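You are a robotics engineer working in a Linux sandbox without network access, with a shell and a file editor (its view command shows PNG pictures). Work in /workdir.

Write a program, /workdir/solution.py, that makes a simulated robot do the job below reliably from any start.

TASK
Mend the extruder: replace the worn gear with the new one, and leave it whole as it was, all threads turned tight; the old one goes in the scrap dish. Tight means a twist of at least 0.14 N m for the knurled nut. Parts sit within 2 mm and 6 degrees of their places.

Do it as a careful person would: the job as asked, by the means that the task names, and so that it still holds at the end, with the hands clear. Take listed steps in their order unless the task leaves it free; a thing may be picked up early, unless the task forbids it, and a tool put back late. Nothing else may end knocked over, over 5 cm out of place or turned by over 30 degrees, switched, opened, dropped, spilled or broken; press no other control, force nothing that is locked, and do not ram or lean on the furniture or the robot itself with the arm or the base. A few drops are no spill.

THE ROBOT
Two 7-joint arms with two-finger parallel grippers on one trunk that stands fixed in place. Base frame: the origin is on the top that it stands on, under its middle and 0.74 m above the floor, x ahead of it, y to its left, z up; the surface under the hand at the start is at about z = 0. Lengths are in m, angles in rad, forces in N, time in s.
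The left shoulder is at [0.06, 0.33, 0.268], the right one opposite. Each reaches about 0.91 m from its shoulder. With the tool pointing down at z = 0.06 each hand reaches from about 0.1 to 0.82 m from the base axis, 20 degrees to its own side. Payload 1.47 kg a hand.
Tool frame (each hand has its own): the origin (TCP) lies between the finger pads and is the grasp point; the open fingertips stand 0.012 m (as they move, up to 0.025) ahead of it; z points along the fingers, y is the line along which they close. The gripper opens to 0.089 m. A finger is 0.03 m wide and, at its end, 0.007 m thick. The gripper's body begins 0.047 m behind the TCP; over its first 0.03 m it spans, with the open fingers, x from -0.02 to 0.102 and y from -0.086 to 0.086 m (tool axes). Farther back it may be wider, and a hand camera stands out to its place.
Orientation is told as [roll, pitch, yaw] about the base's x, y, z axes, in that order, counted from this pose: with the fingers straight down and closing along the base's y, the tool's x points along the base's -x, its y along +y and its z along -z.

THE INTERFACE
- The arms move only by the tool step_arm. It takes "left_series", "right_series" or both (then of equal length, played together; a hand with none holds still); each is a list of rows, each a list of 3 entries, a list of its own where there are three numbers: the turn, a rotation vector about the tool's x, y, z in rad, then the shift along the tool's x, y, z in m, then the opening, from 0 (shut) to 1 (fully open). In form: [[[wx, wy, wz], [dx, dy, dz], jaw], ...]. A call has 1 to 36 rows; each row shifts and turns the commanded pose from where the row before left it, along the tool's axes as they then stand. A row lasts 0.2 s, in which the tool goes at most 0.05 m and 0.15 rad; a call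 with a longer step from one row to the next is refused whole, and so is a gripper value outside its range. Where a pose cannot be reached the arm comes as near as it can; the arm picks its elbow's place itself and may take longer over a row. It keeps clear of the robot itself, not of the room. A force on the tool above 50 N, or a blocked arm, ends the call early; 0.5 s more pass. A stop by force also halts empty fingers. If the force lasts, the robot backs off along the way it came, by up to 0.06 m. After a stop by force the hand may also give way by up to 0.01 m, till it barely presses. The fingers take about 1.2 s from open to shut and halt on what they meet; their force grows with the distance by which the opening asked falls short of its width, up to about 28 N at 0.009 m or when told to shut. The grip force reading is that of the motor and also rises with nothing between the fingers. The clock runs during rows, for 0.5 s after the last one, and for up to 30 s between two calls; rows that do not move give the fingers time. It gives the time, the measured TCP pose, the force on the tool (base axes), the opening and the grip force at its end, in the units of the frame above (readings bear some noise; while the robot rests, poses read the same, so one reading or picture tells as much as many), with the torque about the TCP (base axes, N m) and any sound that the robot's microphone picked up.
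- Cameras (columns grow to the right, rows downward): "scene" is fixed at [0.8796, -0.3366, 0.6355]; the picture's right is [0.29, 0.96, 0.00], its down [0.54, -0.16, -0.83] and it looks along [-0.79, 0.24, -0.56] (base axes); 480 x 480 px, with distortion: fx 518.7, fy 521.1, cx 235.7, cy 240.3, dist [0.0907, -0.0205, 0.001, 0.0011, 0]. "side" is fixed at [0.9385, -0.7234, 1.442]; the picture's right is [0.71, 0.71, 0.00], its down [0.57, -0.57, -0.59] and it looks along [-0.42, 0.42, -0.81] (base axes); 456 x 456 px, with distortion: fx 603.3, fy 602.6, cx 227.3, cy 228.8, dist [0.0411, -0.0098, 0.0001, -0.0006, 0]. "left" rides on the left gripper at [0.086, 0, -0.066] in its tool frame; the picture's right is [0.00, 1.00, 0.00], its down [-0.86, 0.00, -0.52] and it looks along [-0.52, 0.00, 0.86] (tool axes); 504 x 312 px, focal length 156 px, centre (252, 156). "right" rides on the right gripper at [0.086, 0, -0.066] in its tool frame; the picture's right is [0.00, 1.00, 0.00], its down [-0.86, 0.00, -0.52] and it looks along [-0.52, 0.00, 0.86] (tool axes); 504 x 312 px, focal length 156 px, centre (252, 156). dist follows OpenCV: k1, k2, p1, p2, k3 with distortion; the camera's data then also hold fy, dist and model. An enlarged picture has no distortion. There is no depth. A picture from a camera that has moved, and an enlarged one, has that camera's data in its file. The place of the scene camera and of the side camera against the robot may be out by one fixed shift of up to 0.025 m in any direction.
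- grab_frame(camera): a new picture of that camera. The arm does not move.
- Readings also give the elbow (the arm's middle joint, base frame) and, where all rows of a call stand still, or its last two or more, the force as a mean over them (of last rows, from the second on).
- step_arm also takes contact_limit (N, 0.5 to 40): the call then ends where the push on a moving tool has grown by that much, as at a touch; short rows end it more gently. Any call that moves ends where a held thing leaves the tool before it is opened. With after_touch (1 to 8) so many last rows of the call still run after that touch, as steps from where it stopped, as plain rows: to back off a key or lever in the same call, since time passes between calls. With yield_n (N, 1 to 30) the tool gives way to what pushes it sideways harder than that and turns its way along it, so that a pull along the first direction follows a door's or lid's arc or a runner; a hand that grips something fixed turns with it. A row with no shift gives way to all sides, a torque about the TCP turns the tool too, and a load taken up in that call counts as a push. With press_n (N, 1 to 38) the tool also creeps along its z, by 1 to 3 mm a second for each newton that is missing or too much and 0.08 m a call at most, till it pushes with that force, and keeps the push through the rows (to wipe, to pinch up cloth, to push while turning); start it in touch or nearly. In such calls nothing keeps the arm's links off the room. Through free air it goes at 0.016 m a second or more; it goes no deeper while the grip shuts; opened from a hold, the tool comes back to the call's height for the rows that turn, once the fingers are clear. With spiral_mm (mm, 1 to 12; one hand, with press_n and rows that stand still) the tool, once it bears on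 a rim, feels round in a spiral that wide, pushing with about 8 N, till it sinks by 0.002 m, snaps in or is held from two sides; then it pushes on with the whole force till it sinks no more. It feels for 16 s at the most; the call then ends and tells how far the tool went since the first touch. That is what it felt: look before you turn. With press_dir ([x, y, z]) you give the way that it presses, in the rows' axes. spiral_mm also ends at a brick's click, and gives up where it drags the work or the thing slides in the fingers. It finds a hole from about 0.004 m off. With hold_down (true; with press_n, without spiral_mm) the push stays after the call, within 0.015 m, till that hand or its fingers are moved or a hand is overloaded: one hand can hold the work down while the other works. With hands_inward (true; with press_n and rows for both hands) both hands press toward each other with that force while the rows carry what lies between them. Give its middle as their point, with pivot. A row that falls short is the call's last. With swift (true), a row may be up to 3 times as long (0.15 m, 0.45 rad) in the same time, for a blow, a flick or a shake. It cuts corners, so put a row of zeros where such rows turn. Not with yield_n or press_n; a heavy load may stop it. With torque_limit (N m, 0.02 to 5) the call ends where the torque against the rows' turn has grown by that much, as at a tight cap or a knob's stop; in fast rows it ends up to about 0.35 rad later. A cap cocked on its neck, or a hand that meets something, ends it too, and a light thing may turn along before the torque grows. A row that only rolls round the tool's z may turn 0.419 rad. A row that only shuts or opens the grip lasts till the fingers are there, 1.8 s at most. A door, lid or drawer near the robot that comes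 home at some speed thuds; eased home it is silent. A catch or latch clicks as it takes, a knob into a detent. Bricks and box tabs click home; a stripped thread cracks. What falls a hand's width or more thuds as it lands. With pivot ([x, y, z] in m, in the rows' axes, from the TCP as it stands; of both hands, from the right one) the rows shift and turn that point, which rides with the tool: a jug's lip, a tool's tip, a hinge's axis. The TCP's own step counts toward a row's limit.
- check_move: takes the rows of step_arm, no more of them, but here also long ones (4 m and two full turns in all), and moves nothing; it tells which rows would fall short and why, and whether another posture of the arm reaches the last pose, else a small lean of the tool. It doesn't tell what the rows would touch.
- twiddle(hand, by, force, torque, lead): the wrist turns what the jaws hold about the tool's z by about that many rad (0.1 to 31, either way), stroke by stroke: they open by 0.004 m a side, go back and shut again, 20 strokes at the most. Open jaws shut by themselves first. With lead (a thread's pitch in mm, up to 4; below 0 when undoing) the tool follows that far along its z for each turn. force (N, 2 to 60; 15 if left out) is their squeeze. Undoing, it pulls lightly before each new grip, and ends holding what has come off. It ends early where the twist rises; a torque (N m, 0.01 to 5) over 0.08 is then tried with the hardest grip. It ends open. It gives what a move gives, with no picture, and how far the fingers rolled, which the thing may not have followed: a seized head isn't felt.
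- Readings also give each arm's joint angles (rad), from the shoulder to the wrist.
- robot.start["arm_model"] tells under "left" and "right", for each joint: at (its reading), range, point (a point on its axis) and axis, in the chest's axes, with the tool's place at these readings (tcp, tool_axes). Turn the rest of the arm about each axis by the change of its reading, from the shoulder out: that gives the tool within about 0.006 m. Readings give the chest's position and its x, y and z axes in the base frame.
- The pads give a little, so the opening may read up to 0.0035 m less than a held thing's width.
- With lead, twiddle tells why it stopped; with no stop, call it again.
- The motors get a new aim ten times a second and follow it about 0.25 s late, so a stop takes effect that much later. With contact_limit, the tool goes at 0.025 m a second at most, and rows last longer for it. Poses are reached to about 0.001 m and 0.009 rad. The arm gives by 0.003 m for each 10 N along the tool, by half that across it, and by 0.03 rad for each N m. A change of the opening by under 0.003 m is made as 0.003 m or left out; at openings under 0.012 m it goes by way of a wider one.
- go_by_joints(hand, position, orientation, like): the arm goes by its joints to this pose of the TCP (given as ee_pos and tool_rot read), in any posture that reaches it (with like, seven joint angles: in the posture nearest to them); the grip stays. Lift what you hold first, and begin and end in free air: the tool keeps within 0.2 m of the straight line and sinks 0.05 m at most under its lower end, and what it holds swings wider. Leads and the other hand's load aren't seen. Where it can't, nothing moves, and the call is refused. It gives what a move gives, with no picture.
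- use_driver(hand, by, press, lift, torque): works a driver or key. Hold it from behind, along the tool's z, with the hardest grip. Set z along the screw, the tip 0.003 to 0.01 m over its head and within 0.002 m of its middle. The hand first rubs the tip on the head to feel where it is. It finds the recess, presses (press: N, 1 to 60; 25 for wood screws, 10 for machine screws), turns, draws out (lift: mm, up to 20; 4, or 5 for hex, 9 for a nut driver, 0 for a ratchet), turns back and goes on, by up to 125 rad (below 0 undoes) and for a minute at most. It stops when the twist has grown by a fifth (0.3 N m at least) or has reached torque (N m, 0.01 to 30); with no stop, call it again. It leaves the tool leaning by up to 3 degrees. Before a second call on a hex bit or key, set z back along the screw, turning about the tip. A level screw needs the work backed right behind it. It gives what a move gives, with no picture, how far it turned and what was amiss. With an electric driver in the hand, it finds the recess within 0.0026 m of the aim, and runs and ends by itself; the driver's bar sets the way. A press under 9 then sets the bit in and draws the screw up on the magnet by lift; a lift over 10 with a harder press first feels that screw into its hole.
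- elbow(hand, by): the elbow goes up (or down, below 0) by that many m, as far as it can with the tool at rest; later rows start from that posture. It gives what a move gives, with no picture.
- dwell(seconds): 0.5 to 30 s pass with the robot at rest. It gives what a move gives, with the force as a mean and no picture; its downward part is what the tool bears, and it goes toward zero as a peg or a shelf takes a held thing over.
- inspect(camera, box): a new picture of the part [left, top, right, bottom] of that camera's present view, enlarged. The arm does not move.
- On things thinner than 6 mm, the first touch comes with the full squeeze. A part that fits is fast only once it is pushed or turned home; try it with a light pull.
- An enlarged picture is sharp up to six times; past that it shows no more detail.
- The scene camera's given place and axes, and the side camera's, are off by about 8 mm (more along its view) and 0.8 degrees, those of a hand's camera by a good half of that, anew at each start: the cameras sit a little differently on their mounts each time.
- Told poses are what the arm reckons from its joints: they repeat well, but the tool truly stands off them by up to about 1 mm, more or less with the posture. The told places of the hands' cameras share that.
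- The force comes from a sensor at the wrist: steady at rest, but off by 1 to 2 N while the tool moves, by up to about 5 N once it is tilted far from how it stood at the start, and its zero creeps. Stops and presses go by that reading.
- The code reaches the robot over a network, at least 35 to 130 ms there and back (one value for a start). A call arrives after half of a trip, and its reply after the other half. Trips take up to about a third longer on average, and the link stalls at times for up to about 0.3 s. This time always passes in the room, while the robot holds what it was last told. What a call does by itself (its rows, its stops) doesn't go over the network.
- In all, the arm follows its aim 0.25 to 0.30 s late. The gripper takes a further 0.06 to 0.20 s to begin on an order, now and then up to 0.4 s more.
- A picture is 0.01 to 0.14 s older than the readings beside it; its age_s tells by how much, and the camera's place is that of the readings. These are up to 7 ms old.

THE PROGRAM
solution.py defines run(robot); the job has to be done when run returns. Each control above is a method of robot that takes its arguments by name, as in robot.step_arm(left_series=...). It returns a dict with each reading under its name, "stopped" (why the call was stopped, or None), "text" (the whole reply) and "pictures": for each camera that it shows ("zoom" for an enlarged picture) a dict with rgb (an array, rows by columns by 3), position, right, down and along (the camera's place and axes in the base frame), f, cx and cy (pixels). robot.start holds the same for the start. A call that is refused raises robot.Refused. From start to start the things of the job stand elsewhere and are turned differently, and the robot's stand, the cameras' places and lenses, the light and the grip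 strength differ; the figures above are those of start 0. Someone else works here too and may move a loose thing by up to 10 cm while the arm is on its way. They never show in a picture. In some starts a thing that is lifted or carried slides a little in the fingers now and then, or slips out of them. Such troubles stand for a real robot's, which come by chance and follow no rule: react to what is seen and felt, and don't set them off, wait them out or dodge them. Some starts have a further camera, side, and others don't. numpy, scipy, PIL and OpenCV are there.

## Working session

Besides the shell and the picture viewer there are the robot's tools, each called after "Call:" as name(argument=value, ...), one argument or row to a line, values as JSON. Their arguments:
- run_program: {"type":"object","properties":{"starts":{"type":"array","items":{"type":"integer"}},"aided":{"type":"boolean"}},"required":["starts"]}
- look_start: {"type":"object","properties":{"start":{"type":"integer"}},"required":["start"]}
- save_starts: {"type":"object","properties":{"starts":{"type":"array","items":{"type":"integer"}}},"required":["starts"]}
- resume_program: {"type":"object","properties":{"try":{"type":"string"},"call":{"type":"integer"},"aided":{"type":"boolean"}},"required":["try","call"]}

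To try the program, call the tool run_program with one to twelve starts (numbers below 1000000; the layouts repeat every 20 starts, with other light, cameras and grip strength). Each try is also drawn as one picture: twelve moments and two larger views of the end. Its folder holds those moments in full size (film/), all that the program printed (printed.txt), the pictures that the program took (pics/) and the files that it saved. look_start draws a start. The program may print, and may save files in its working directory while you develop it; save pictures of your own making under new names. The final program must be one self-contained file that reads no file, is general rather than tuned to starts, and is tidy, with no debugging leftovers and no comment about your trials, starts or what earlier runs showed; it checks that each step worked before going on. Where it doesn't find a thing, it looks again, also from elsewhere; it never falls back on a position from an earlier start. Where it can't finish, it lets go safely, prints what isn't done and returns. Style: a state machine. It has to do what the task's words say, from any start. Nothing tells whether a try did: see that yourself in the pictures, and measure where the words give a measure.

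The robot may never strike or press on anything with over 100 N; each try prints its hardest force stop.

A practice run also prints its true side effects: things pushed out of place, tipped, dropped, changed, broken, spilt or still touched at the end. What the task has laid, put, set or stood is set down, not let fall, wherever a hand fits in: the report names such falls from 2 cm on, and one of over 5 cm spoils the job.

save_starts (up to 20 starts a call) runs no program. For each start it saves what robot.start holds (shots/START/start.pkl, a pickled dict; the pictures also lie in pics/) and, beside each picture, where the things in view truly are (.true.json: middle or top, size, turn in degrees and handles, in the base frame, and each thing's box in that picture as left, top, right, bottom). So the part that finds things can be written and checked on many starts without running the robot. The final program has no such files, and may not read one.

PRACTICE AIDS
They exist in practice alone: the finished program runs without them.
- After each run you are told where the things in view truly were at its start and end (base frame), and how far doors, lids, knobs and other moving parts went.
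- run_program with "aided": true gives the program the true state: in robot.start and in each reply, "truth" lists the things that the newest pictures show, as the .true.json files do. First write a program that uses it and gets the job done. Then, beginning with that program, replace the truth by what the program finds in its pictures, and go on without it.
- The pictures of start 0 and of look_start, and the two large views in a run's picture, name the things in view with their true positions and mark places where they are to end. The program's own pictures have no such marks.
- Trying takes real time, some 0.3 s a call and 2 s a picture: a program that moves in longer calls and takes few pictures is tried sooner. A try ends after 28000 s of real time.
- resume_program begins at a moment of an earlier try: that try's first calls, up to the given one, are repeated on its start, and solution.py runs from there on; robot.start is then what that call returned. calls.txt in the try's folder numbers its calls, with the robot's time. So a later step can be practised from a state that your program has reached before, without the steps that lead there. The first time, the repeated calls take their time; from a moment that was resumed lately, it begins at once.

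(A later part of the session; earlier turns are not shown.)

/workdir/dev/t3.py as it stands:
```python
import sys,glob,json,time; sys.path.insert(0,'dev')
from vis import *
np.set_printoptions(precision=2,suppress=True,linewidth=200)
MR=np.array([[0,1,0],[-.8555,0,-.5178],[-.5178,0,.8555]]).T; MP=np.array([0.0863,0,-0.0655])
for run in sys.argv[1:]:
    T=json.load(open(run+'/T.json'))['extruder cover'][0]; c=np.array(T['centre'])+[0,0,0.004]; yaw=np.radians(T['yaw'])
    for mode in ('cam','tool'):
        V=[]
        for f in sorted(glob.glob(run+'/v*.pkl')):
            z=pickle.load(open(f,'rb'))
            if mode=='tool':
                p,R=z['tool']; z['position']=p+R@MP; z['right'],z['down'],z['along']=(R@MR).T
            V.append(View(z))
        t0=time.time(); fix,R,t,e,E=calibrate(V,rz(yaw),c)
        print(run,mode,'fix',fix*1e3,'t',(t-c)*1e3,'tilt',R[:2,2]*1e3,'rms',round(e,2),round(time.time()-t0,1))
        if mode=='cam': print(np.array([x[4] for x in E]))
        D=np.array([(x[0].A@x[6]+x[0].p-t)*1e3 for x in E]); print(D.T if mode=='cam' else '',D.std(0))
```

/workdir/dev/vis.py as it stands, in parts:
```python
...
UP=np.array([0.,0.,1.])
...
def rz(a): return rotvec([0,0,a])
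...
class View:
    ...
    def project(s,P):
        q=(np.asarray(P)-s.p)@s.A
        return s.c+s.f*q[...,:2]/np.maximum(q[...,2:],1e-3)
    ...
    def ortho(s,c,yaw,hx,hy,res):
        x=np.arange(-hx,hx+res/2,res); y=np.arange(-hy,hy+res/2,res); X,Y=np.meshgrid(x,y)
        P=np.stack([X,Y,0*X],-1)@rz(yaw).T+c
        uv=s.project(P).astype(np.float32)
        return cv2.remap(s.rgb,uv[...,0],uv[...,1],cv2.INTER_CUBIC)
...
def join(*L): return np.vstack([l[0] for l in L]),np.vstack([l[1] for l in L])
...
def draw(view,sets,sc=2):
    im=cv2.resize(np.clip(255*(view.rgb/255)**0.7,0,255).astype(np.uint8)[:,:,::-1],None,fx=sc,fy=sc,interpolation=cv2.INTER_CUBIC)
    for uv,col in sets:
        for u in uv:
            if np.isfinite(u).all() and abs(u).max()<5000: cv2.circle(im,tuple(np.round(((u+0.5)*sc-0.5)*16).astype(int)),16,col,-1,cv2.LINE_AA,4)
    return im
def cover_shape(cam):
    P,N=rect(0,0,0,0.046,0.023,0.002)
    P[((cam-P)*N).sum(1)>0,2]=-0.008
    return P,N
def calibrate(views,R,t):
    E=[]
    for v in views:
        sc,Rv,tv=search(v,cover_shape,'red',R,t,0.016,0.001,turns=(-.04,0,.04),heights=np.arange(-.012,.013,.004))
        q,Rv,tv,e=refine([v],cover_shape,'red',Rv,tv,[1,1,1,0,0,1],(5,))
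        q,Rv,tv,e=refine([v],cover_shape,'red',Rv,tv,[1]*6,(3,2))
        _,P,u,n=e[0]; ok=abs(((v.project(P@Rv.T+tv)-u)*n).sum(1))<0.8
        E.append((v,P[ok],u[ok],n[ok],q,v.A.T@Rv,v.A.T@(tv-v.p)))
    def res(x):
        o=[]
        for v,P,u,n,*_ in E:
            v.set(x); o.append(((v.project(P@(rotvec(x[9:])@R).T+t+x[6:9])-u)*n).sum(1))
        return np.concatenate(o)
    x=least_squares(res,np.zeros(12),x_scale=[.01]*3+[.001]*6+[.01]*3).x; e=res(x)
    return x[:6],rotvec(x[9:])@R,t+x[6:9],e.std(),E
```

```bash
cd /workdir; cat > dev/t4.py <<'EOF'
import sys,glob,json,time; sys.path.insert(0,'dev')
from vis import *
run='runs/009_start6'
T=json.load(open(run+'/T.json'))['extruder cover'][0]; c=np.array(T['centre'])+[0,0,0.004]; yaw=np.radians(T['yaw'])
V=[View(pickle.load(open(f,'rb'))) for f in sorted(glob.glob(run+'/v*.pkl'))]
fix,R,t,e,E=calibrate(V,rz(yaw),c)
ims=[]
for k in (1,8,5,6):
    v,P,u,n,*_=E[k]
    ims.append(draw(v,[(u,(0,255,0)),(v.project(P@R.T+t),(255,0,0))],2)[:,150:-150])
cv2.imwrite('dev/m.png',np.vstack([np.hstack(ims[:2]),np.hstack(ims[2:])]))
EOF
python3 dev/t4.py
```

```text
(no output)
```

View /workdir/dev/m.png

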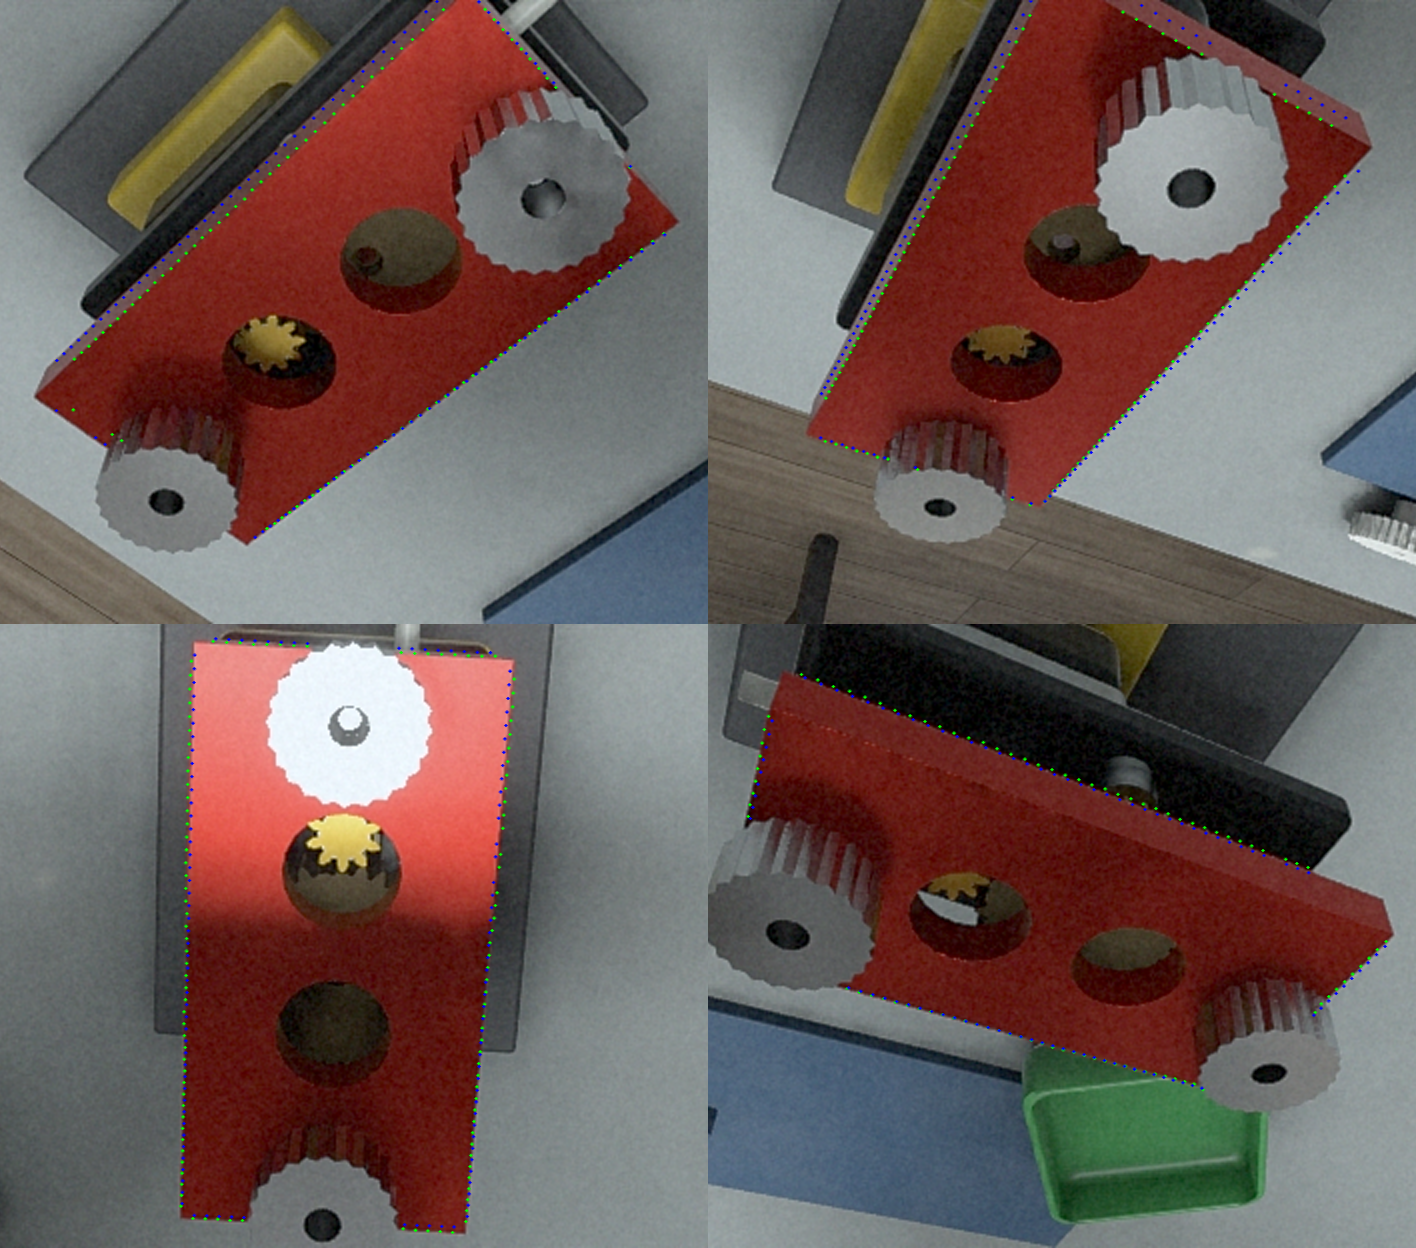

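```bash
cd /workdir; python3 - <<'EOF'
import re
s=open('dev/vis.py').read()
s=s.replace('''    P[((cam-P)*N).sum(1)>0,2]=-0.008
    return P,N''','''    near=((cam-P)*N).sum(1)>0.01
    return join((P,N),(P[near]-0.008*UP,N[near]))''')
s=s.replace("cover_shape,'red'","cover_shape,'any'").replace("(5,))","(4,))")
open('dev/vis.py','w').write(s)
EOF
python3 dev/t3.py runs/009_start6 runs/009_start0 runs/009_start11
cat > dev/t4.py <<'EOF'
import sys,glob,json,time; sys.path.insert(0,'dev')
from vis import *
run='runs/009_start0'
T=json.load(open(run+'/T.json'))['extruder cover'][0]; c=np.array(T['centre'])+[0,0,0.004]; yaw=np.radians(T['yaw'])
V=[View(pickle.load(open(f,'rb'))) for f in sorted(glob.glob(run+'/v*.pkl'))]
fix,R,t,e,E=calibrate(V,rz(yaw),c); yaw=np.arctan2(R[1,0],R[0,0])
pickle.dump((fix,R,t),open('dev/cal0.pkl','wb'))
ims=[]
for dz in (0,0.013):
    o=np.median([v.ortho(t+UP*dz,yaw,0.052,0.026,0.0001) for v in V],axis=0); ims.append(o)
im=np.vstack(ims); im=np.clip(255*(np.clip(im,0,255)/255)**0.7,0,255).astype(np.uint8)[:,:,::-1].copy()
for k in range(-50,51,5):
    x=520+10*k; cv2.line(im,(x,515),(x,527),(0,255,255),1); cv2.putText(im,str(k),(x-8,510),0,0.35,(0,255,255))
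cv2.imwrite('dev/m.png',im)
EOF
python3 dev/t4.py
```

```text
runs/009_start6 cam fix [-5.73 -4.95  3.78  4.17  0.07  6.1 ] t [-1.35 -0.53 -0.87] tilt [-1.15  3.  ] rms 0.49 2.4
[0.79 0.88 0.91 0.87 0.93 0.87 0.84 0.79 0.86 0.93 0.87]
[[ 0.03  0.07  0.14 -0.25  0.1   0.18  0.2  -0.04 -0.37  0.07 -0.14]
 [-0.28  0.02 -0.09 -0.24  0.    0.07  0.11 -0.03 -0.06  0.05  0.36]
 [-0.13  0.09  0.13 -0.3  -0.15 -0.09  0.01  0.38  0.13 -0.04 -0.45]] [0.18 0.16 0.22]
runs/009_start6 tool fix [-1.54 -7.68  7.59  4.49  0.75  5.35] t [-0.48 -0.42 -0.31] tilt [-0.58  0.65] rms 0.83 2.5
 [0.65 0.23 0.25]
runs/009_start0 cam fix [  5.7   -7.11  -2.03   0.27  -1.6  -10.25] t [-0.36 -0.28 -0.4 ] tilt [-0.65 -0.87] rms 0.32 2.4
[0.92 0.88 0.9  0.89 0.91 0.89 0.92 0.91 0.8  0.92 0.92]
[[-0.01 -0.11 -0.14  0.06 -0.03 -0.04 -0.08 -0.03 -0.11  0.07  0.17]
 [ 0.02 -0.15 -0.12 -0.03  0.13 -0.02  0.13  0.06 -0.11  0.01 -0.17]
 [ 0.08  0.07  0.1   0.16 -0.08 -0.03 -0.08  0.1   0.14  0.08  0.14]] [0.09 0.1  0.08]
runs/009_start0 tool fix [ 10.12  -5.88  -6.95  -0.04  -0.84 -11.03] t [ 0.04 -0.39  0.32] tilt [1.95 1.56] rms 0.81 2.3
 [0.2  0.44 0.28]
runs/009_start11 cam fix [ 3.44 -2.24 -1.46  1.16  1.   -6.42] t [ 0.74  0.08 -0.94] tilt [0.15 3.07] rms 0.41 2.2
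[0.85 0.92 0.89 0.91 0.91 0.81 0.77 0.89 0.92 0.88 0.89]
[[-0.37 -0.1  -0.06 -0.1   0.08 -0.19  0.13 -0.22  0.01  0.05  0.18]
 [ 0.33 -0.2  -0.1  -0.05  0.01  0.07 -0.08  0.05 -0.01 -0.05 -0.04]
 [ 1.21  0.19  0.16 -0.17  0.06  0.01  0.12 -0.01  0.09  0.22 -0.02]] [0.16 0.13 0.34]
runs/009_start11 tool fix [ 1.9  -2.17 -4.17  1.19  1.22 -7.32] t [ 0.12 -0.06  0.42] tilt [-1.37  3.57] rms 0.74 2.2
 [0.27 0.28 0.43]
```

View /workdir/dev/m.png

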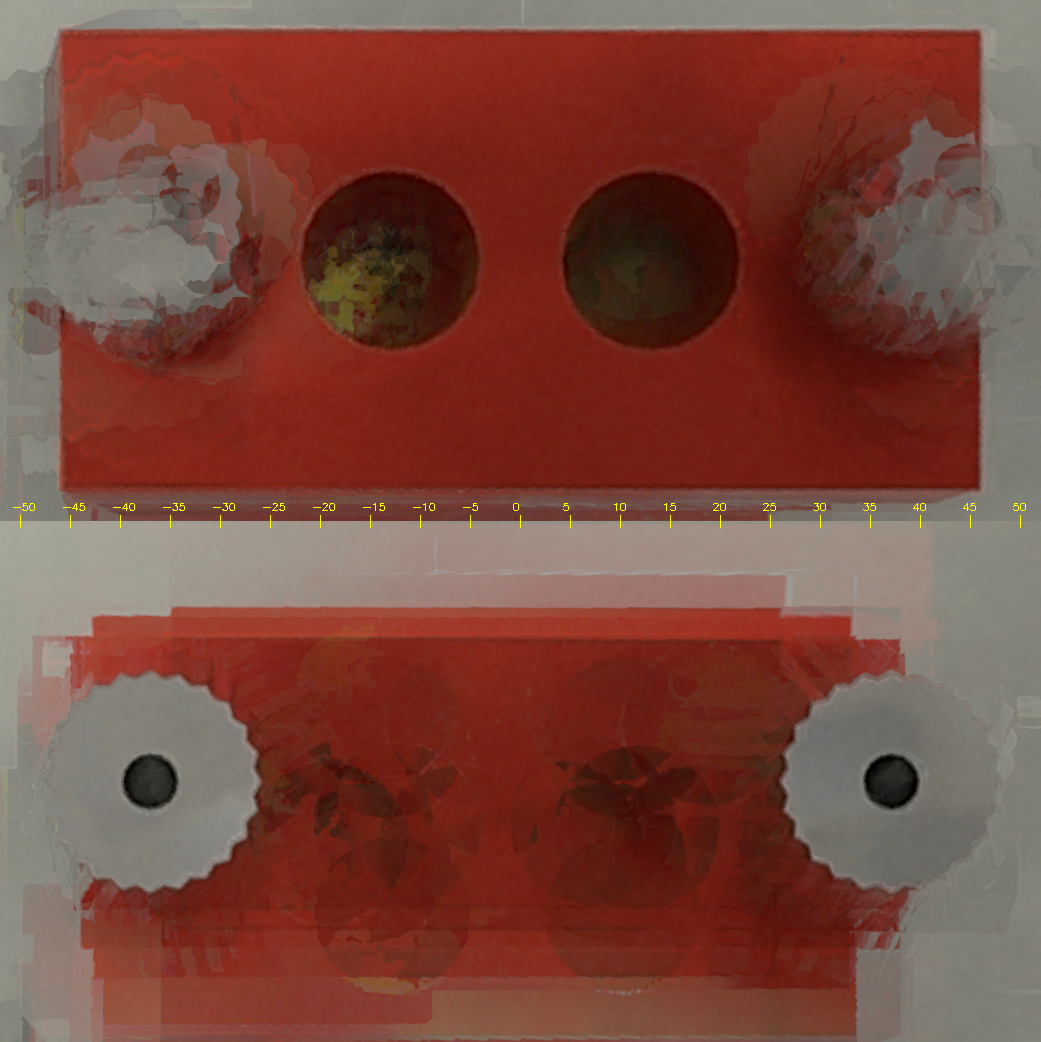

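```bash
cd /workdir; ls; ls dev runs; cat dev/base.py; cat dev/vis.py
```

```text
dev
pics
runs
shots
solution.py
start0
dev:
base.py
cal0.pkl
e1.py
e2.py
e3.py
e4.py
e5.py
e6.py
e7.py
kin.py
m.png
mont.py
scenes.png
t1.py
t2.py
t3.py
t4.py
truth.py
vis.py

runs:
002_start0
003_start0
004_start0
005_start0
006_start0
007_start0
008_start0
009_start0
009_start11
009_start6
import numpy as np, cv2, pickle, os, json
from scipy.spatial.transform import Rotation as Rot
R0=np.diag([-1.,1.,-1.])
def rot_of(rpy): return Rot.from_euler('xyz',rpy).as_matrix()@R0
def rpy_of(R): return Rot.from_matrix(R@R0.T).as_euler('xyz')
def down(yaw,pitch=0.,roll=0.): return rot_of([roll,pitch,yaw])
class Arm:
    def __init__(s,robot,hand):
        s.robot=robot; s.hand=hand; s.take(robot.start); s.jaw=min(1,s.width/0.0887)
    def take(s,r):
        h=s.hand; s.r=r
        s.p=np.array(r[h+'_ee_pos']); s.R=rot_of(r[h+'_tool_rot']); s.F=np.array(r[h+'_contact_force']); s.T=np.array(r[h+'_wrist_torque'])
        s.width=r[h+'_grip_width']; s.gf=r[h+'_gripper_force']; s.q=np.array(r[h+'_joint angles'])
        return r
    def say(s,tag=''):
        print(tag,'t',s.r['clock'],'p',s.p,'rpy',np.round(rpy_of(s.R),3),'F',s.F,'T',s.T,'w',s.width,'gf',s.gf,'q',s.q,'stop',s.r['stopped'])
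    def rows(s,p,R,jaw,step=0.04,turn=0.13):
        rv=Rot.from_matrix(s.R.T@R).as_rotvec(); d=np.array(p)-s.p
        n=int(max(1,np.ceil(np.linalg.norm(d)/step),np.ceil(np.linalg.norm(rv)/turn)))
        out=[];Rc=s.R
        for i in range(n):
            out.append([list(rv/n),list(Rc.T@d/n),jaw]); Rc=Rc@Rot.from_rotvec(rv/n).as_matrix()
        return out
    def step(s,rows,**k):
        rows=[[[float(x) for x in a],[float(x) for x in b],float(c)] for a,b,c in rows]
        s.jaw=rows[-1][2]
        return s.take(s.robot.step_arm(**{s.hand+'_series':rows},**k))
    def go(s,p,R=None,jaw=None,step=0.04,turn=0.13,**k):
        rows=s.rows(p,s.R if R is None else R,s.jaw if jaw is None else jaw,step,turn)
        for i in range(0,len(rows),36): r=s.step(rows[i:i+36],**k)
        return r
    def grip(s,w): return s.step([[[0,0,0],[0,0,0],w/0.0887]])
def project(pic,P):
    d=np.atleast_2d(P)-pic['position']; z=d@pic['along']
    return np.stack([pic['cx']+pic['f']*(d@pic['right'])/z,pic['cy']+pic.get('fy',pic['f'])*(d@pic['down'])/z],1)
def save(name,pic):
    cv2.imwrite(name+'.png',pic['rgb'][:,:,::-1]); pickle.dump(pic,open(name+'.pkl','wb'))
np.set_printoptions(precision=4,suppress=True,linewidth=200)
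def things(r):
    T={}
    tr=r['truth']; tr=tr if isinstance(tr,list) else tr['things']
    for t in tr:
        if 'centre' in t: T.setdefault(t['name'],[]).append(t)
    return T
def zoom(A,tag,P,rad,cam=None):
    robot=A.robot; cam=cam or A.hand
    pic=robot.grab_frame(camera=cam)['pictures'][cam]
    H,W=pic['rgb'].shape[:2]
    u,v=project(pic,P)[0]; z=(np.array(P)-pic['position'])@pic['along']; h=pic['f']*rad/z
    r=robot.inspect(camera=cam,box=[int(max(0,u-h)),int(max(0,v-h)),int(min(W,u+h)),int(min(H,v+h))])
    z=r['pictures']['zoom']; z['tool']=(A.p,A.R); save(tag,z); return z
def extra(r):
    return [l for l in r['text'].split('\n') if not l.startswith(('left_','right_','chest','clock'))]
def tip(w): return np.interp(w,[0,.01,.022,.034,.046,.055,.07,.0887],[.0248,.0253,.0255,.0249,.0239,.0224,.0191,.0127])
def tr(A,n,cam='scene'): 
    r=A.robot.grab_frame(camera=cam); return [(t['centre'],t['yaw'],t['tilt']) for t in things(r).get(n,[])]
def yaw_of(R): return np.arctan2(-R[0,1],R[1,1])
def az(A,p): return np.arctan2(p[1]-(0.33 if A.hand=='left' else -0.33),p[0]-0.06)
def travel(A,p,yaw,pitch=0.,jaw=None,**k):
    rel0=np.pi+A.q[6]*(1 if A.hand=='left' else -1)
    y0=yaw_of(A.R); y0+=2*np.pi*np.round((az(A,A.p)+rel0-y0)/2/np.pi)
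    y1=az(A,p)+(yaw-az(A,p))%(2*np.pi)
    t0=Rot.from_matrix(down(y0).T@A.R).as_rotvec(); t1=Rot.from_matrix(down(y1).T@down(y1,pitch)).as_rotvec()
    d=np.array(p)-A.p
    n=int(max(1,np.ceil(np.linalg.norm(d)/0.04),np.ceil((abs(y1-y0)+np.linalg.norm(t1-t0))/0.14)))
    Rs=[down(y0+(y1-y0)*i/n)@Rot.from_rotvec(t0+(t1-t0)*i/n).as_matrix() for i in range(n+1)]
    rows=[[Rot.from_matrix(Rs[i].T@Rs[i+1]).as_rotvec(),Rs[i].T@d/n,A.jaw if jaw is None else jaw] for i in range(n)]
    for i in range(0,n,36): A.step(rows[i:i+36],**k)
import numpy as np, cv2, pickle
from scipy.spatial.transform import Rotation as Rot
from scipy.optimize import least_squares
from scipy import ndimage as ndi
UP=np.array([0.,0.,1.])
def rotvec(v): return cv2.Rodrigues(np.asarray(v,float))[0]
def rz(a): return rotvec([0,0,a])
def unit(v): return v/(np.linalg.norm(v,axis=-1,keepdims=True)+1e-12)
class View:
    def __init__(s,pic,fix=np.zeros(6)):
        s.rgb=pic['rgb'].astype(np.float32); s.f=pic['f']; s.c=np.array([pic['cx'],pic['cy']])-0.5
        U,_,V=np.linalg.svd(np.stack([pic['right'],pic['down'],pic['along']],1)); s.A0=U@V; s.p0=np.array(pic['position'],float)
        s.set(fix); s.cache={}
    def set(s,fix):
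        s.A=s.A0@rotvec(fix[:3]); s.p=s.p0+s.A0@fix[3:6]
    def project(s,P):
        q=(np.asarray(P)-s.p)@s.A
        return s.c+s.f*q[...,:2]/np.maximum(q[...,2:],1e-3)
    def onto(s,uv,z):
        d=np.c_[(np.atleast_2d(uv)-s.c)/s.f,np.ones(len(np.atleast_2d(uv)))]@s.A.T
        return s.p+d*((z-s.p[2])/d[:,2])[:,None]
    def ortho(s,c,yaw,hx,hy,res):
        x=np.arange(-hx,hx+res/2,res); y=np.arange(-hy,hy+res/2,res); X,Y=np.meshgrid(x,y)
        P=np.stack([X,Y,0*X],-1)@rz(yaw).T+c
        uv=s.project(P).astype(np.float32)
        return cv2.remap(s.rgb,uv[...,0],uv[...,1],cv2.INTER_CUBIC)
    def channel(s,name):
        if name not in s.cache:
            r,g,b=np.moveaxis(s.rgb,2,0)
            s.cache[name]={'red':lambda:((r-g)/(r+g+30))[...,None],'any':lambda:np.sqrt(s.rgb+10)/12}[name]()
        return s.cache[name]
    def flow(s,name,blur):
        key=(name,round(blur,1))
        if key not in s.cache:
            img=s.channel(name)
            gx=ndi.gaussian_filter(img,(blur,blur,0),order=(0,1,0)); gy=ndi.gaussian_filter(img,(blur,blur,0),order=(1,0,0))
            xx,yy,xy=(gx*gx).sum(2),(gy*gy).sum(2),(gx*gy).sum(2)
            s.cache[key]=np.dstack([xx-yy,2*xy])/(xx+yy+(0.03/blur)**2)[...,None]
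        return s.cache[key]
    def normals(s,P,N,Z):
        uv=s.project(P); t=s.project(P+1e-4*np.cross(Z,N))-uv
        n=unit(np.stack([t[...,1],-t[...,0]],-1))
        return uv,n*np.sign(((s.project(P+1e-4*N)-uv)*n).sum(-1))[...,None]
def circle(x,y,z,r,n,inward=False):
    a=np.arange(n)*2*np.pi/n; N=np.stack([np.cos(a),np.sin(a),0*a],1)
    return np.array([x,y,z])+r*N,(-N if inward else N)
def rect(x,y,z,hx,hy,step,skip=0.002):
    P=[];N=[]
    for sg in (1,-1):
        for t in np.arange(-hx+skip,hx-skip+1e-9,step): P.append([x+t,y+sg*hy,z]); N.append([0,sg,0])
        for t in np.arange(-hy+skip,hy-skip+1e-9,step): P.append([x+sg*hx,y+t,z]); N.append([sg,0,0])
    return np.array(P),np.array(N,float)
def join(*L): return np.vstack([l[0] for l in L]),np.vstack([l[1] for l in L])
def sample(img,uv):
    uv=uv.astype(np.float32); return cv2.remap(img,uv[...,0],uv[...,1],cv2.INTER_LINEAR)
def search(view,shape,chan,R,t,span,step,turns=(0,),heights=(0,)):
    px=view.f*step/np.linalg.norm(t-view.p); flow=view.flow(chan,max(0.8,0.6*px))
    g=np.arange(-span,span+step/2,step); grid=np.stack(np.meshgrid(g,g,[0]),-1).reshape(-1,3)
    best=(-1,R,t)
    for a in turns:
        Ra=R@rz(a); P,N=shape(Ra.T@(view.p-t)); P=P@Ra.T+t
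        _,n=view.normals(P,N@Ra.T,Ra[:,2]); w=np.stack([n[:,0]**2-n[:,1]**2,2*n[:,0]*n[:,1]],1)
        for h in heights:
            d=grid+(view.p-t)/(view.p-t)[2]*h
            sc=(sample(flow,view.project(P+d[:,None]))*w).sum(2).mean(1); k=sc.argmax()
            if sc[k]>best[0]: best=(sc[k],Ra,t+d[k])
    return best
def find_edges(view,chan,P,N,Z,reach):
    img=view.channel(chan); uv,n=view.normals(P,N,Z)
    s=np.arange(-reach-2.5,reach+2.6,0.5)
    q=(uv[:,None]+s[None,:,None]*n[:,None]).astype(np.float32)
    prof=cv2.remap(img,q[...,0],q[...,1],cv2.INTER_CUBIC).reshape(len(P),len(s),-1)
    d=ndi.gaussian_filter1d(prof,1.2,axis=1,order=1,mode='nearest')[:,4:-4]*2; s=s[4:-4]
    d=-d[...,0] if chan=='red' else np.linalg.norm(d,axis=2)
    peak=(d[:,1:-1]>=d[:,:-2])&(d[:,1:-1]>=d[:,2:])
    k=(d[:,1:-1]*peak*np.exp(-0.5*(s[1:-1]/reach)**2)).argmax(1)+1; i=np.arange(len(P))
    a,b,c=d[i,k-1],d[i,k],d[i,k+1]
    off=s[k]+0.25*(a-c)/np.minimum(a-2*b+c,-1e-6)
    H,W=img.shape[:2]
    ok=peak[i,k-1]&(uv>reach+2).all(1)&(uv<np.array([W,H])-reach-3).all(1)&(b>(0.03 if chan=='red' else 0.012))
    return uv+off[:,None]*n,n,ok
def refine(views,shape,chan,R,t,free,reaches=(4,2.5,1.5)):
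    free=np.array(free,bool)
    def full(x):
        y=np.zeros(6); y[free]=x; return y
    for reach in reaches:
        E=[];total=0
        for v in views:
            P,N=shape(R.T@(v.p-t)); q,n,ok=find_edges(v,chan,P@R.T+t,N@R.T,R[:,2],reach); E.append((v,P[ok],q[ok],n[ok])); total+=len(P)
        def res(x):
            y=full(x); Rx=rotvec(y[3:])@R
            return np.concatenate([((v.project(P@Rx.T+t+y[:3])-q)*n).sum(1) for v,P,q,n in E]+[x*3])
        x=least_squares(res,np.zeros(free.sum()),loss='cauchy',f_scale=reach/4,x_scale=np.array([1e-3]*3+[.02]*3)[free],max_nfev=30).x
        e=res(x)[:-len(x)]; y=full(x); R=rotvec(y[3:])@R; t=t+y[:3]
    return (abs(e)<0.8).sum()/total,R,t,E
def draw(view,sets,sc=2):
    im=cv2.resize(np.clip(255*(view.rgb/255)**0.7,0,255).astype(np.uint8)[:,:,::-1],None,fx=sc,fy=sc,interpolation=cv2.INTER_CUBIC)
    for uv,col in sets:
        for u in uv:
            if np.isfinite(u).all() and abs(u).max()<5000: cv2.circle(im,tuple(np.round(((u+0.5)*sc-0.5)*16).astype(int)),16,col,-1,cv2.LINE_AA,4)
    return im
def cover_shape(cam):
    P,N=rect(0,0,0,0.046,0.023,0.002)
    near=((cam-P)*N).sum(1)>0.01
    return join((P,N),(P[near]-0.008*UP,N[near]))
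def calibrate(views,R,t):
    E=[]
    for v in views:
        sc,Rv,tv=search(v,cover_shape,'any',R,t,0.016,0.001,turns=(-.04,0,.04),heights=np.arange(-.012,.013,.004))
        q,Rv,tv,e=refine([v],cover_shape,'any',Rv,tv,[1,1,1,0,0,1],(4,))
        q,Rv,tv,e=refine([v],cover_shape,'any',Rv,tv,[1]*6,(3,2))
        _,P,u,n=e[0]; ok=abs(((v.project(P@Rv.T+tv)-u)*n).sum(1))<0.8
        E.append((v,P[ok],u[ok],n[ok],q,v.A.T@Rv,v.A.T@(tv-v.p)))
    def res(x):
        o=[]
        for v,P,u,n,*_ in E:
            v.set(x); o.append(((v.project(P@(rotvec(x[9:])@R).T+t+x[6:9])-u)*n).sum(1))
        return np.concatenate(o)
    x=least_squares(res,np.zeros(12),x_scale=[.01]*3+[.001]*6+[.01]*3).x; e=res(x)
    return x[:6],rotvec(x[9:])@R,t+x[6:9],e.std(),E
```

```bash
cd /workdir; for f in e5 e6 e7; do echo "=== $f"; cat dev/$f.py; done; cat dev/kin.py dev/truth.py dev/mont.py dev/t4.py
```

```text
=== e5
def run(robot):
    A=Arm(robot,'left'); B=Arm(robot,'right')
    A.jaw=0; A.say()
    R=down(0.35)
    def put(xy,z0,w,yaw):
        R=down(yaw)
        travel(A,[xy[0],xy[1],0.16],yaw); A.say('over')
        t0=time.time(); r=A.take(robot.elbow(hand='left',by=0.2)); A.say('elbow'); print(extra(r),time.time()-t0)
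        A.go([xy[0],xy[1],z0+0.008],R); A.go([xy[0],xy[1],z0-0.01],R,step=0.002,contact_limit=3); A.say('put')
        A.grip(w); A.go([xy[0],xy[1],0.16],R)
    put([0.42,-0.11],0.028,0.036,1.92)
    print(tr(A,'knurled nut'),tr(A,'extruder cover'))
    c=np.array(tr(A,'extruder cover')[0][0])
    R=down(np.radians(110))
    travel(A,[c[0],c[1],0.16],1.92,jaw=0.07/0.0887); zoom(A,'d0',c,0.06)
    A.go([c[0],c[1],0.074+tip(.046)],R,step=0.005,contact_limit=5); A.say()
    A.grip(0); A.say('cover'); zoom(A,'d1',c,0.06)
    A.go(A.p+[0,0,0.02],step=0.002,contact_limit=8); A.say('lift')
    A.go(A.p+[0,0,0.03]); zoom(A,'d2',c,0.06)
    print(tr(A,'extruder cover'),tr(A,'extruder'))
    A.go([0.40,-0.22,0.16],R); zoom(A,'d3',A.p-[0,0,0.02],0.06)
    put([0.40,-0.22],0.024,0.07,1.92)
    print(tr(A,'extruder cover'),tr(A,'extruder'))
    g=np.array([0.267,-0.144,0.07]); A.grip(0.0887)
    for i,(yaw,pitch) in enumerate([(1.92,0),(1.92,0.55),(0.35,0.55),(0.35,0),(0.35,-0.3),(3.49,0),(3.49,-0.4)]):
        R=down(yaw,pitch)
        along=R@np.array([-0.52,0,0.86]); 
        cam=g-along*0.15
        p=cam-R@np.array([0.086,0,-0.066])
        p[2]=max(p[2],0.115)
        travel(A,[p[0],p[1],0.16],yaw,pitch); A.go(p,R); A.say(i)
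        zoom(A,f'v{i}',g,0.04)
        A.go([p[0],p[1],0.16],R)
=== e6
def run(robot):
    A=Arm(robot,'left'); B=Arm(robot,'right')
    A.say()
    g=np.array([0.267,-0.1443,0.07]); R=down(1.92)
    travel(A,[g[0],g[1],0.14],1.92,jaw=0.05/0.0887)
    A.go([g[0],g[1],0.0675+tip(.034)],R,step=0.005,contact_limit=5); A.say()
    A.grip(0); A.say('gear'); zoom(A,'d1',g,0.03)
    for i in range(5):
        A.go(A.p+[0,0,0.004],step=0.002,contact_limit=8); A.say('lift')
    A.go(A.p+[0,0,0.03]); zoom(A,'d2',A.p-[0,0,0.02],0.03)
    print(tr(A,'worn gear'),tr(A,'extruder'))
    travel(A,[0.40,-0.2,0.22],1.92)
    G=A.p-[0,0,0.025]
    travel(B,[0.42,-0.42,0.25],1.57); B.say('B')
    R=down(1.57,-0.9); along=R@np.array([-0.52,0,0.86]); p=G-along*0.22-R@np.array([0.086,0,-0.066]); print(p)
    travel(B,p,1.57,-0.9); B.say('B')
    zoom(B,'d3',G,0.03)
    travel(B,[0.40,-0.52,0.30],0); B.say('B')
    D=[0.332,0.079]
    travel(A,[D[0],D[1],0.14],2.356); zoom(A,'d4',[D[0],D[1],0.02],0.07)
    A.go([D[0],D[1],0.05]); A.go([D[0],D[1],0.03],step=0.002,contact_limit=3); A.say('put')
    A.grip(0.042); A.go([D[0],D[1],0.16]); A.grip(0.0887); print(tr(A,'worn gear'),tr(A,'scrap dish'))
    for i,(g,yaw,pitch) in enumerate([(g,1.92,0),(g,0.35,0.55),(g,0.35,0),(g,3.49,-0.4),(np.array([0.434,0.093,0.02]),1.,0.55),(np.array([0.434,0.093,0.02]),1.,0),(np.array([0.434,0.093,0.02]),3.,-0.6)]):
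        R=down(yaw,pitch)
        along=R@np.array([-0.52,0,0.86]); 
        cam=g-along*0.15
        p=cam-R@np.array([0.086,0,-0.066])
        p[2]=max(p[2],g[2]+0.045)
        travel(A,[p[0],p[1],0.16],yaw,pitch); A.go(p,R); A.say(i)
        zoom(A,f'v{i}',g,0.035)
        A.go([p[0],p[1],0.16],R)
=== e7
def run(robot):
    T=things(robot.start)
    A=Arm(robot,'left'); B=Arm(robot,'right')
    B.go([0.40,-0.52,0.30])
    c=np.array(T['extruder cover'][0]['centre']); cy=np.radians(T['extruder cover'][0]['yaw'])
    json.dump(T,open('T.json','w'))
    a=az(A,c)
    k=0
    for rel,pitch,h in [(0.8,0,0.06),(1.9,0,0.06),(3.1,0,0.06),(4.3,0,0.06),(5.5,0,0.06),(4.3,0.35,0.06),(3.1,-0.35,0.06),(1.6,0.35,0.06),(1.6,-0.3,0.06),(2.4,0,0.11),(2.4,0,0.045)]:
        travel(A,c+[0,0,h+0.01],a+rel,pitch); A.say(k)
        z=zoom(A,f'v{k:02d}',c,0.05); k+=1
    k=0
    for ax in (0,2):
        d=np.zeros(3); d[ax]=0.0002
        for sg in (1,1,1,1,1,1,-1,-1,-1,-1,-1,-1):
            A.step([[[0,0,0],d*sg,1]]); z=zoom(A,f's{k:02d}',c,0.05); k+=1
    for i in range(8):
        d=np.random.RandomState(i).randn(3)*0.005
        A.step([[[0,0,0],d,1],[[0,0,0],-d,1]]); z=zoom(A,f's{k:02d}',c,0.05); k+=1
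import numpy as np
from scipy.spatial.transform import Rotation as Rot
class Kin:
    def __init__(s,start,hand):
        m=start['arm_model'][hand]; s.m=m
        s.at=np.array(m['at']); s.pt=np.array(m['point']); s.ax=np.array(m['axis']); s.ax/=np.linalg.norm(s.ax,axis=1)[:,None]
        s.rng=np.array(m['range']); s.tcp=np.array(m['tcp']); s.R=np.array(m['tool_axes']).T; s.chest=np.array(start['chest position'])
    def fk(s,q):
        R=np.eye(3); t=np.zeros(3); P=[];A=[]
        for i in range(7):
            P.append(R@s.pt[i]+t+s.chest); A.append(R@s.ax[i])
            Q=Rot.from_rotvec(s.ax[i]*(q[i]-s.at[i])).as_matrix()
            t=t+R@(s.pt[i]-Q@s.pt[i]); R=R@Q
        return R@s.tcp+t+s.chest,R@s.R,np.array(P),np.array(A)
import json,glob,pickle
def truth(s):
    T={}
    for f in glob.glob(f'/workdir/shots/{s}/pics/*.true.json'):
        for t in json.load(open(f))['things']:
            if 'centre' in t: T[(t['name'],tuple(t['centre']))]=t
    return list(T.values())
def start(s): return pickle.load(open(f'/workdir/shots/{s}/start.pkl','rb'))
if __name__=='__main__':
    for s in range(20):
        d=start(s); T=truth(s)
        print(s,list(d['pictures']),'scene',d['pictures']['scene']['position'],d['pictures']['scene']['rgb'].shape,d['pictures']['scene']['f'], d['pictures']['left']['f'], 'chest',d['chest position'], d['arm_model']['left']['point'][0])
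        print('     ',' | '.join(f"{t['name'][:10]} {t['centre']} y{t['yaw']:.0f} t{t['tilt']}" for t in sorted(T,key=lambda t:t['name']) if t['name'] in('extruder','new gear','parts board','scrap dish')), sorted(set(t['name'] for t in T)-{'extruder','new gear','parts board','scrap dish','knurled nut','extruder cover','worn gear'}), sum(t['name']=='knurled nut' for t in T))
import sys,cv2,numpy as np
# mont.py out cols scale gamma files...
out,cols,sc,g=sys.argv[1],int(sys.argv[2]),float(sys.argv[3]),float(sys.argv[4])
ims=[]
for f in sys.argv[5:]:
    im=cv2.imread(f); im=(255*(im/255.)**g).astype(np.uint8)
    im=cv2.resize(im,None,fx=sc,fy=sc,interpolation=cv2.INTER_CUBIC if sc>=1 else cv2.INTER_AREA)
    cv2.putText(im,'/'.join(f.split('/')[-3:]).replace('runs/','').replace('pics/','')[:-4],(2,12),0,0.45,(0,255,255),1); ims.append(im)
h=max(i.shape[0] for i in ims); w=max(i.shape[1] for i in ims)
rows=(len(ims)+cols-1)//cols
M=np.zeros((rows*h,cols*w,3),np.uint8)
for k,i in enumerate(ims): M[k//cols*h:k//cols*h+i.shape[0],k%cols*w:k%cols*w+i.shape[1]]=i
cv2.imwrite(out,M)
import sys,glob,json,time; sys.path.insert(0,'dev')
from vis import *
run='runs/009_start0'
T=json.load(open(run+'/T.json'))['extruder cover'][0]; c=np.array(T['centre'])+[0,0,0.004]; yaw=np.radians(T['yaw'])
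V=[View(pickle.load(open(f,'rb'))) for f in sorted(glob.glob(run+'/v*.pkl'))]
fix,R,t,e,E=calibrate(V,rz(yaw),c); yaw=np.arctan2(R[1,0],R[0,0])
pickle.dump((fix,R,t),open('dev/cal0.pkl','wb'))
ims=[]
for dz in (0,0.013):
    o=np.median([v.ortho(t+UP*dz,yaw,0.052,0.026,0.0001) for v in V],axis=0); ims.append(o)
im=np.vstack(ims); im=np.clip(255*(np.clip(im,0,255)/255)**0.7,0,255).astype(np.uint8)[:,:,::-1].copy()
for k in range(-50,51,5):
    x=520+10*k; cv2.line(im,(x,515),(x,527),(0,255,255),1); cv2.putText(im,str(k),(x-8,510),0,0.35,(0,255,255))
cv2.imwrite('dev/m.png',im)
```

```bash
cd /workdir; python3 dev/mont.py dev/m.png 3 1.2 0.7 runs/008_start0/v[0-6].png runs/008_start0/d1.png runs/008_start0/d2.png; python3 dev/mont.py dev/m2.png 3 1.2 0.7 runs/007_start0/v[0-6].png runs/007_start0/d[12].png
```

```text
(no output)
```

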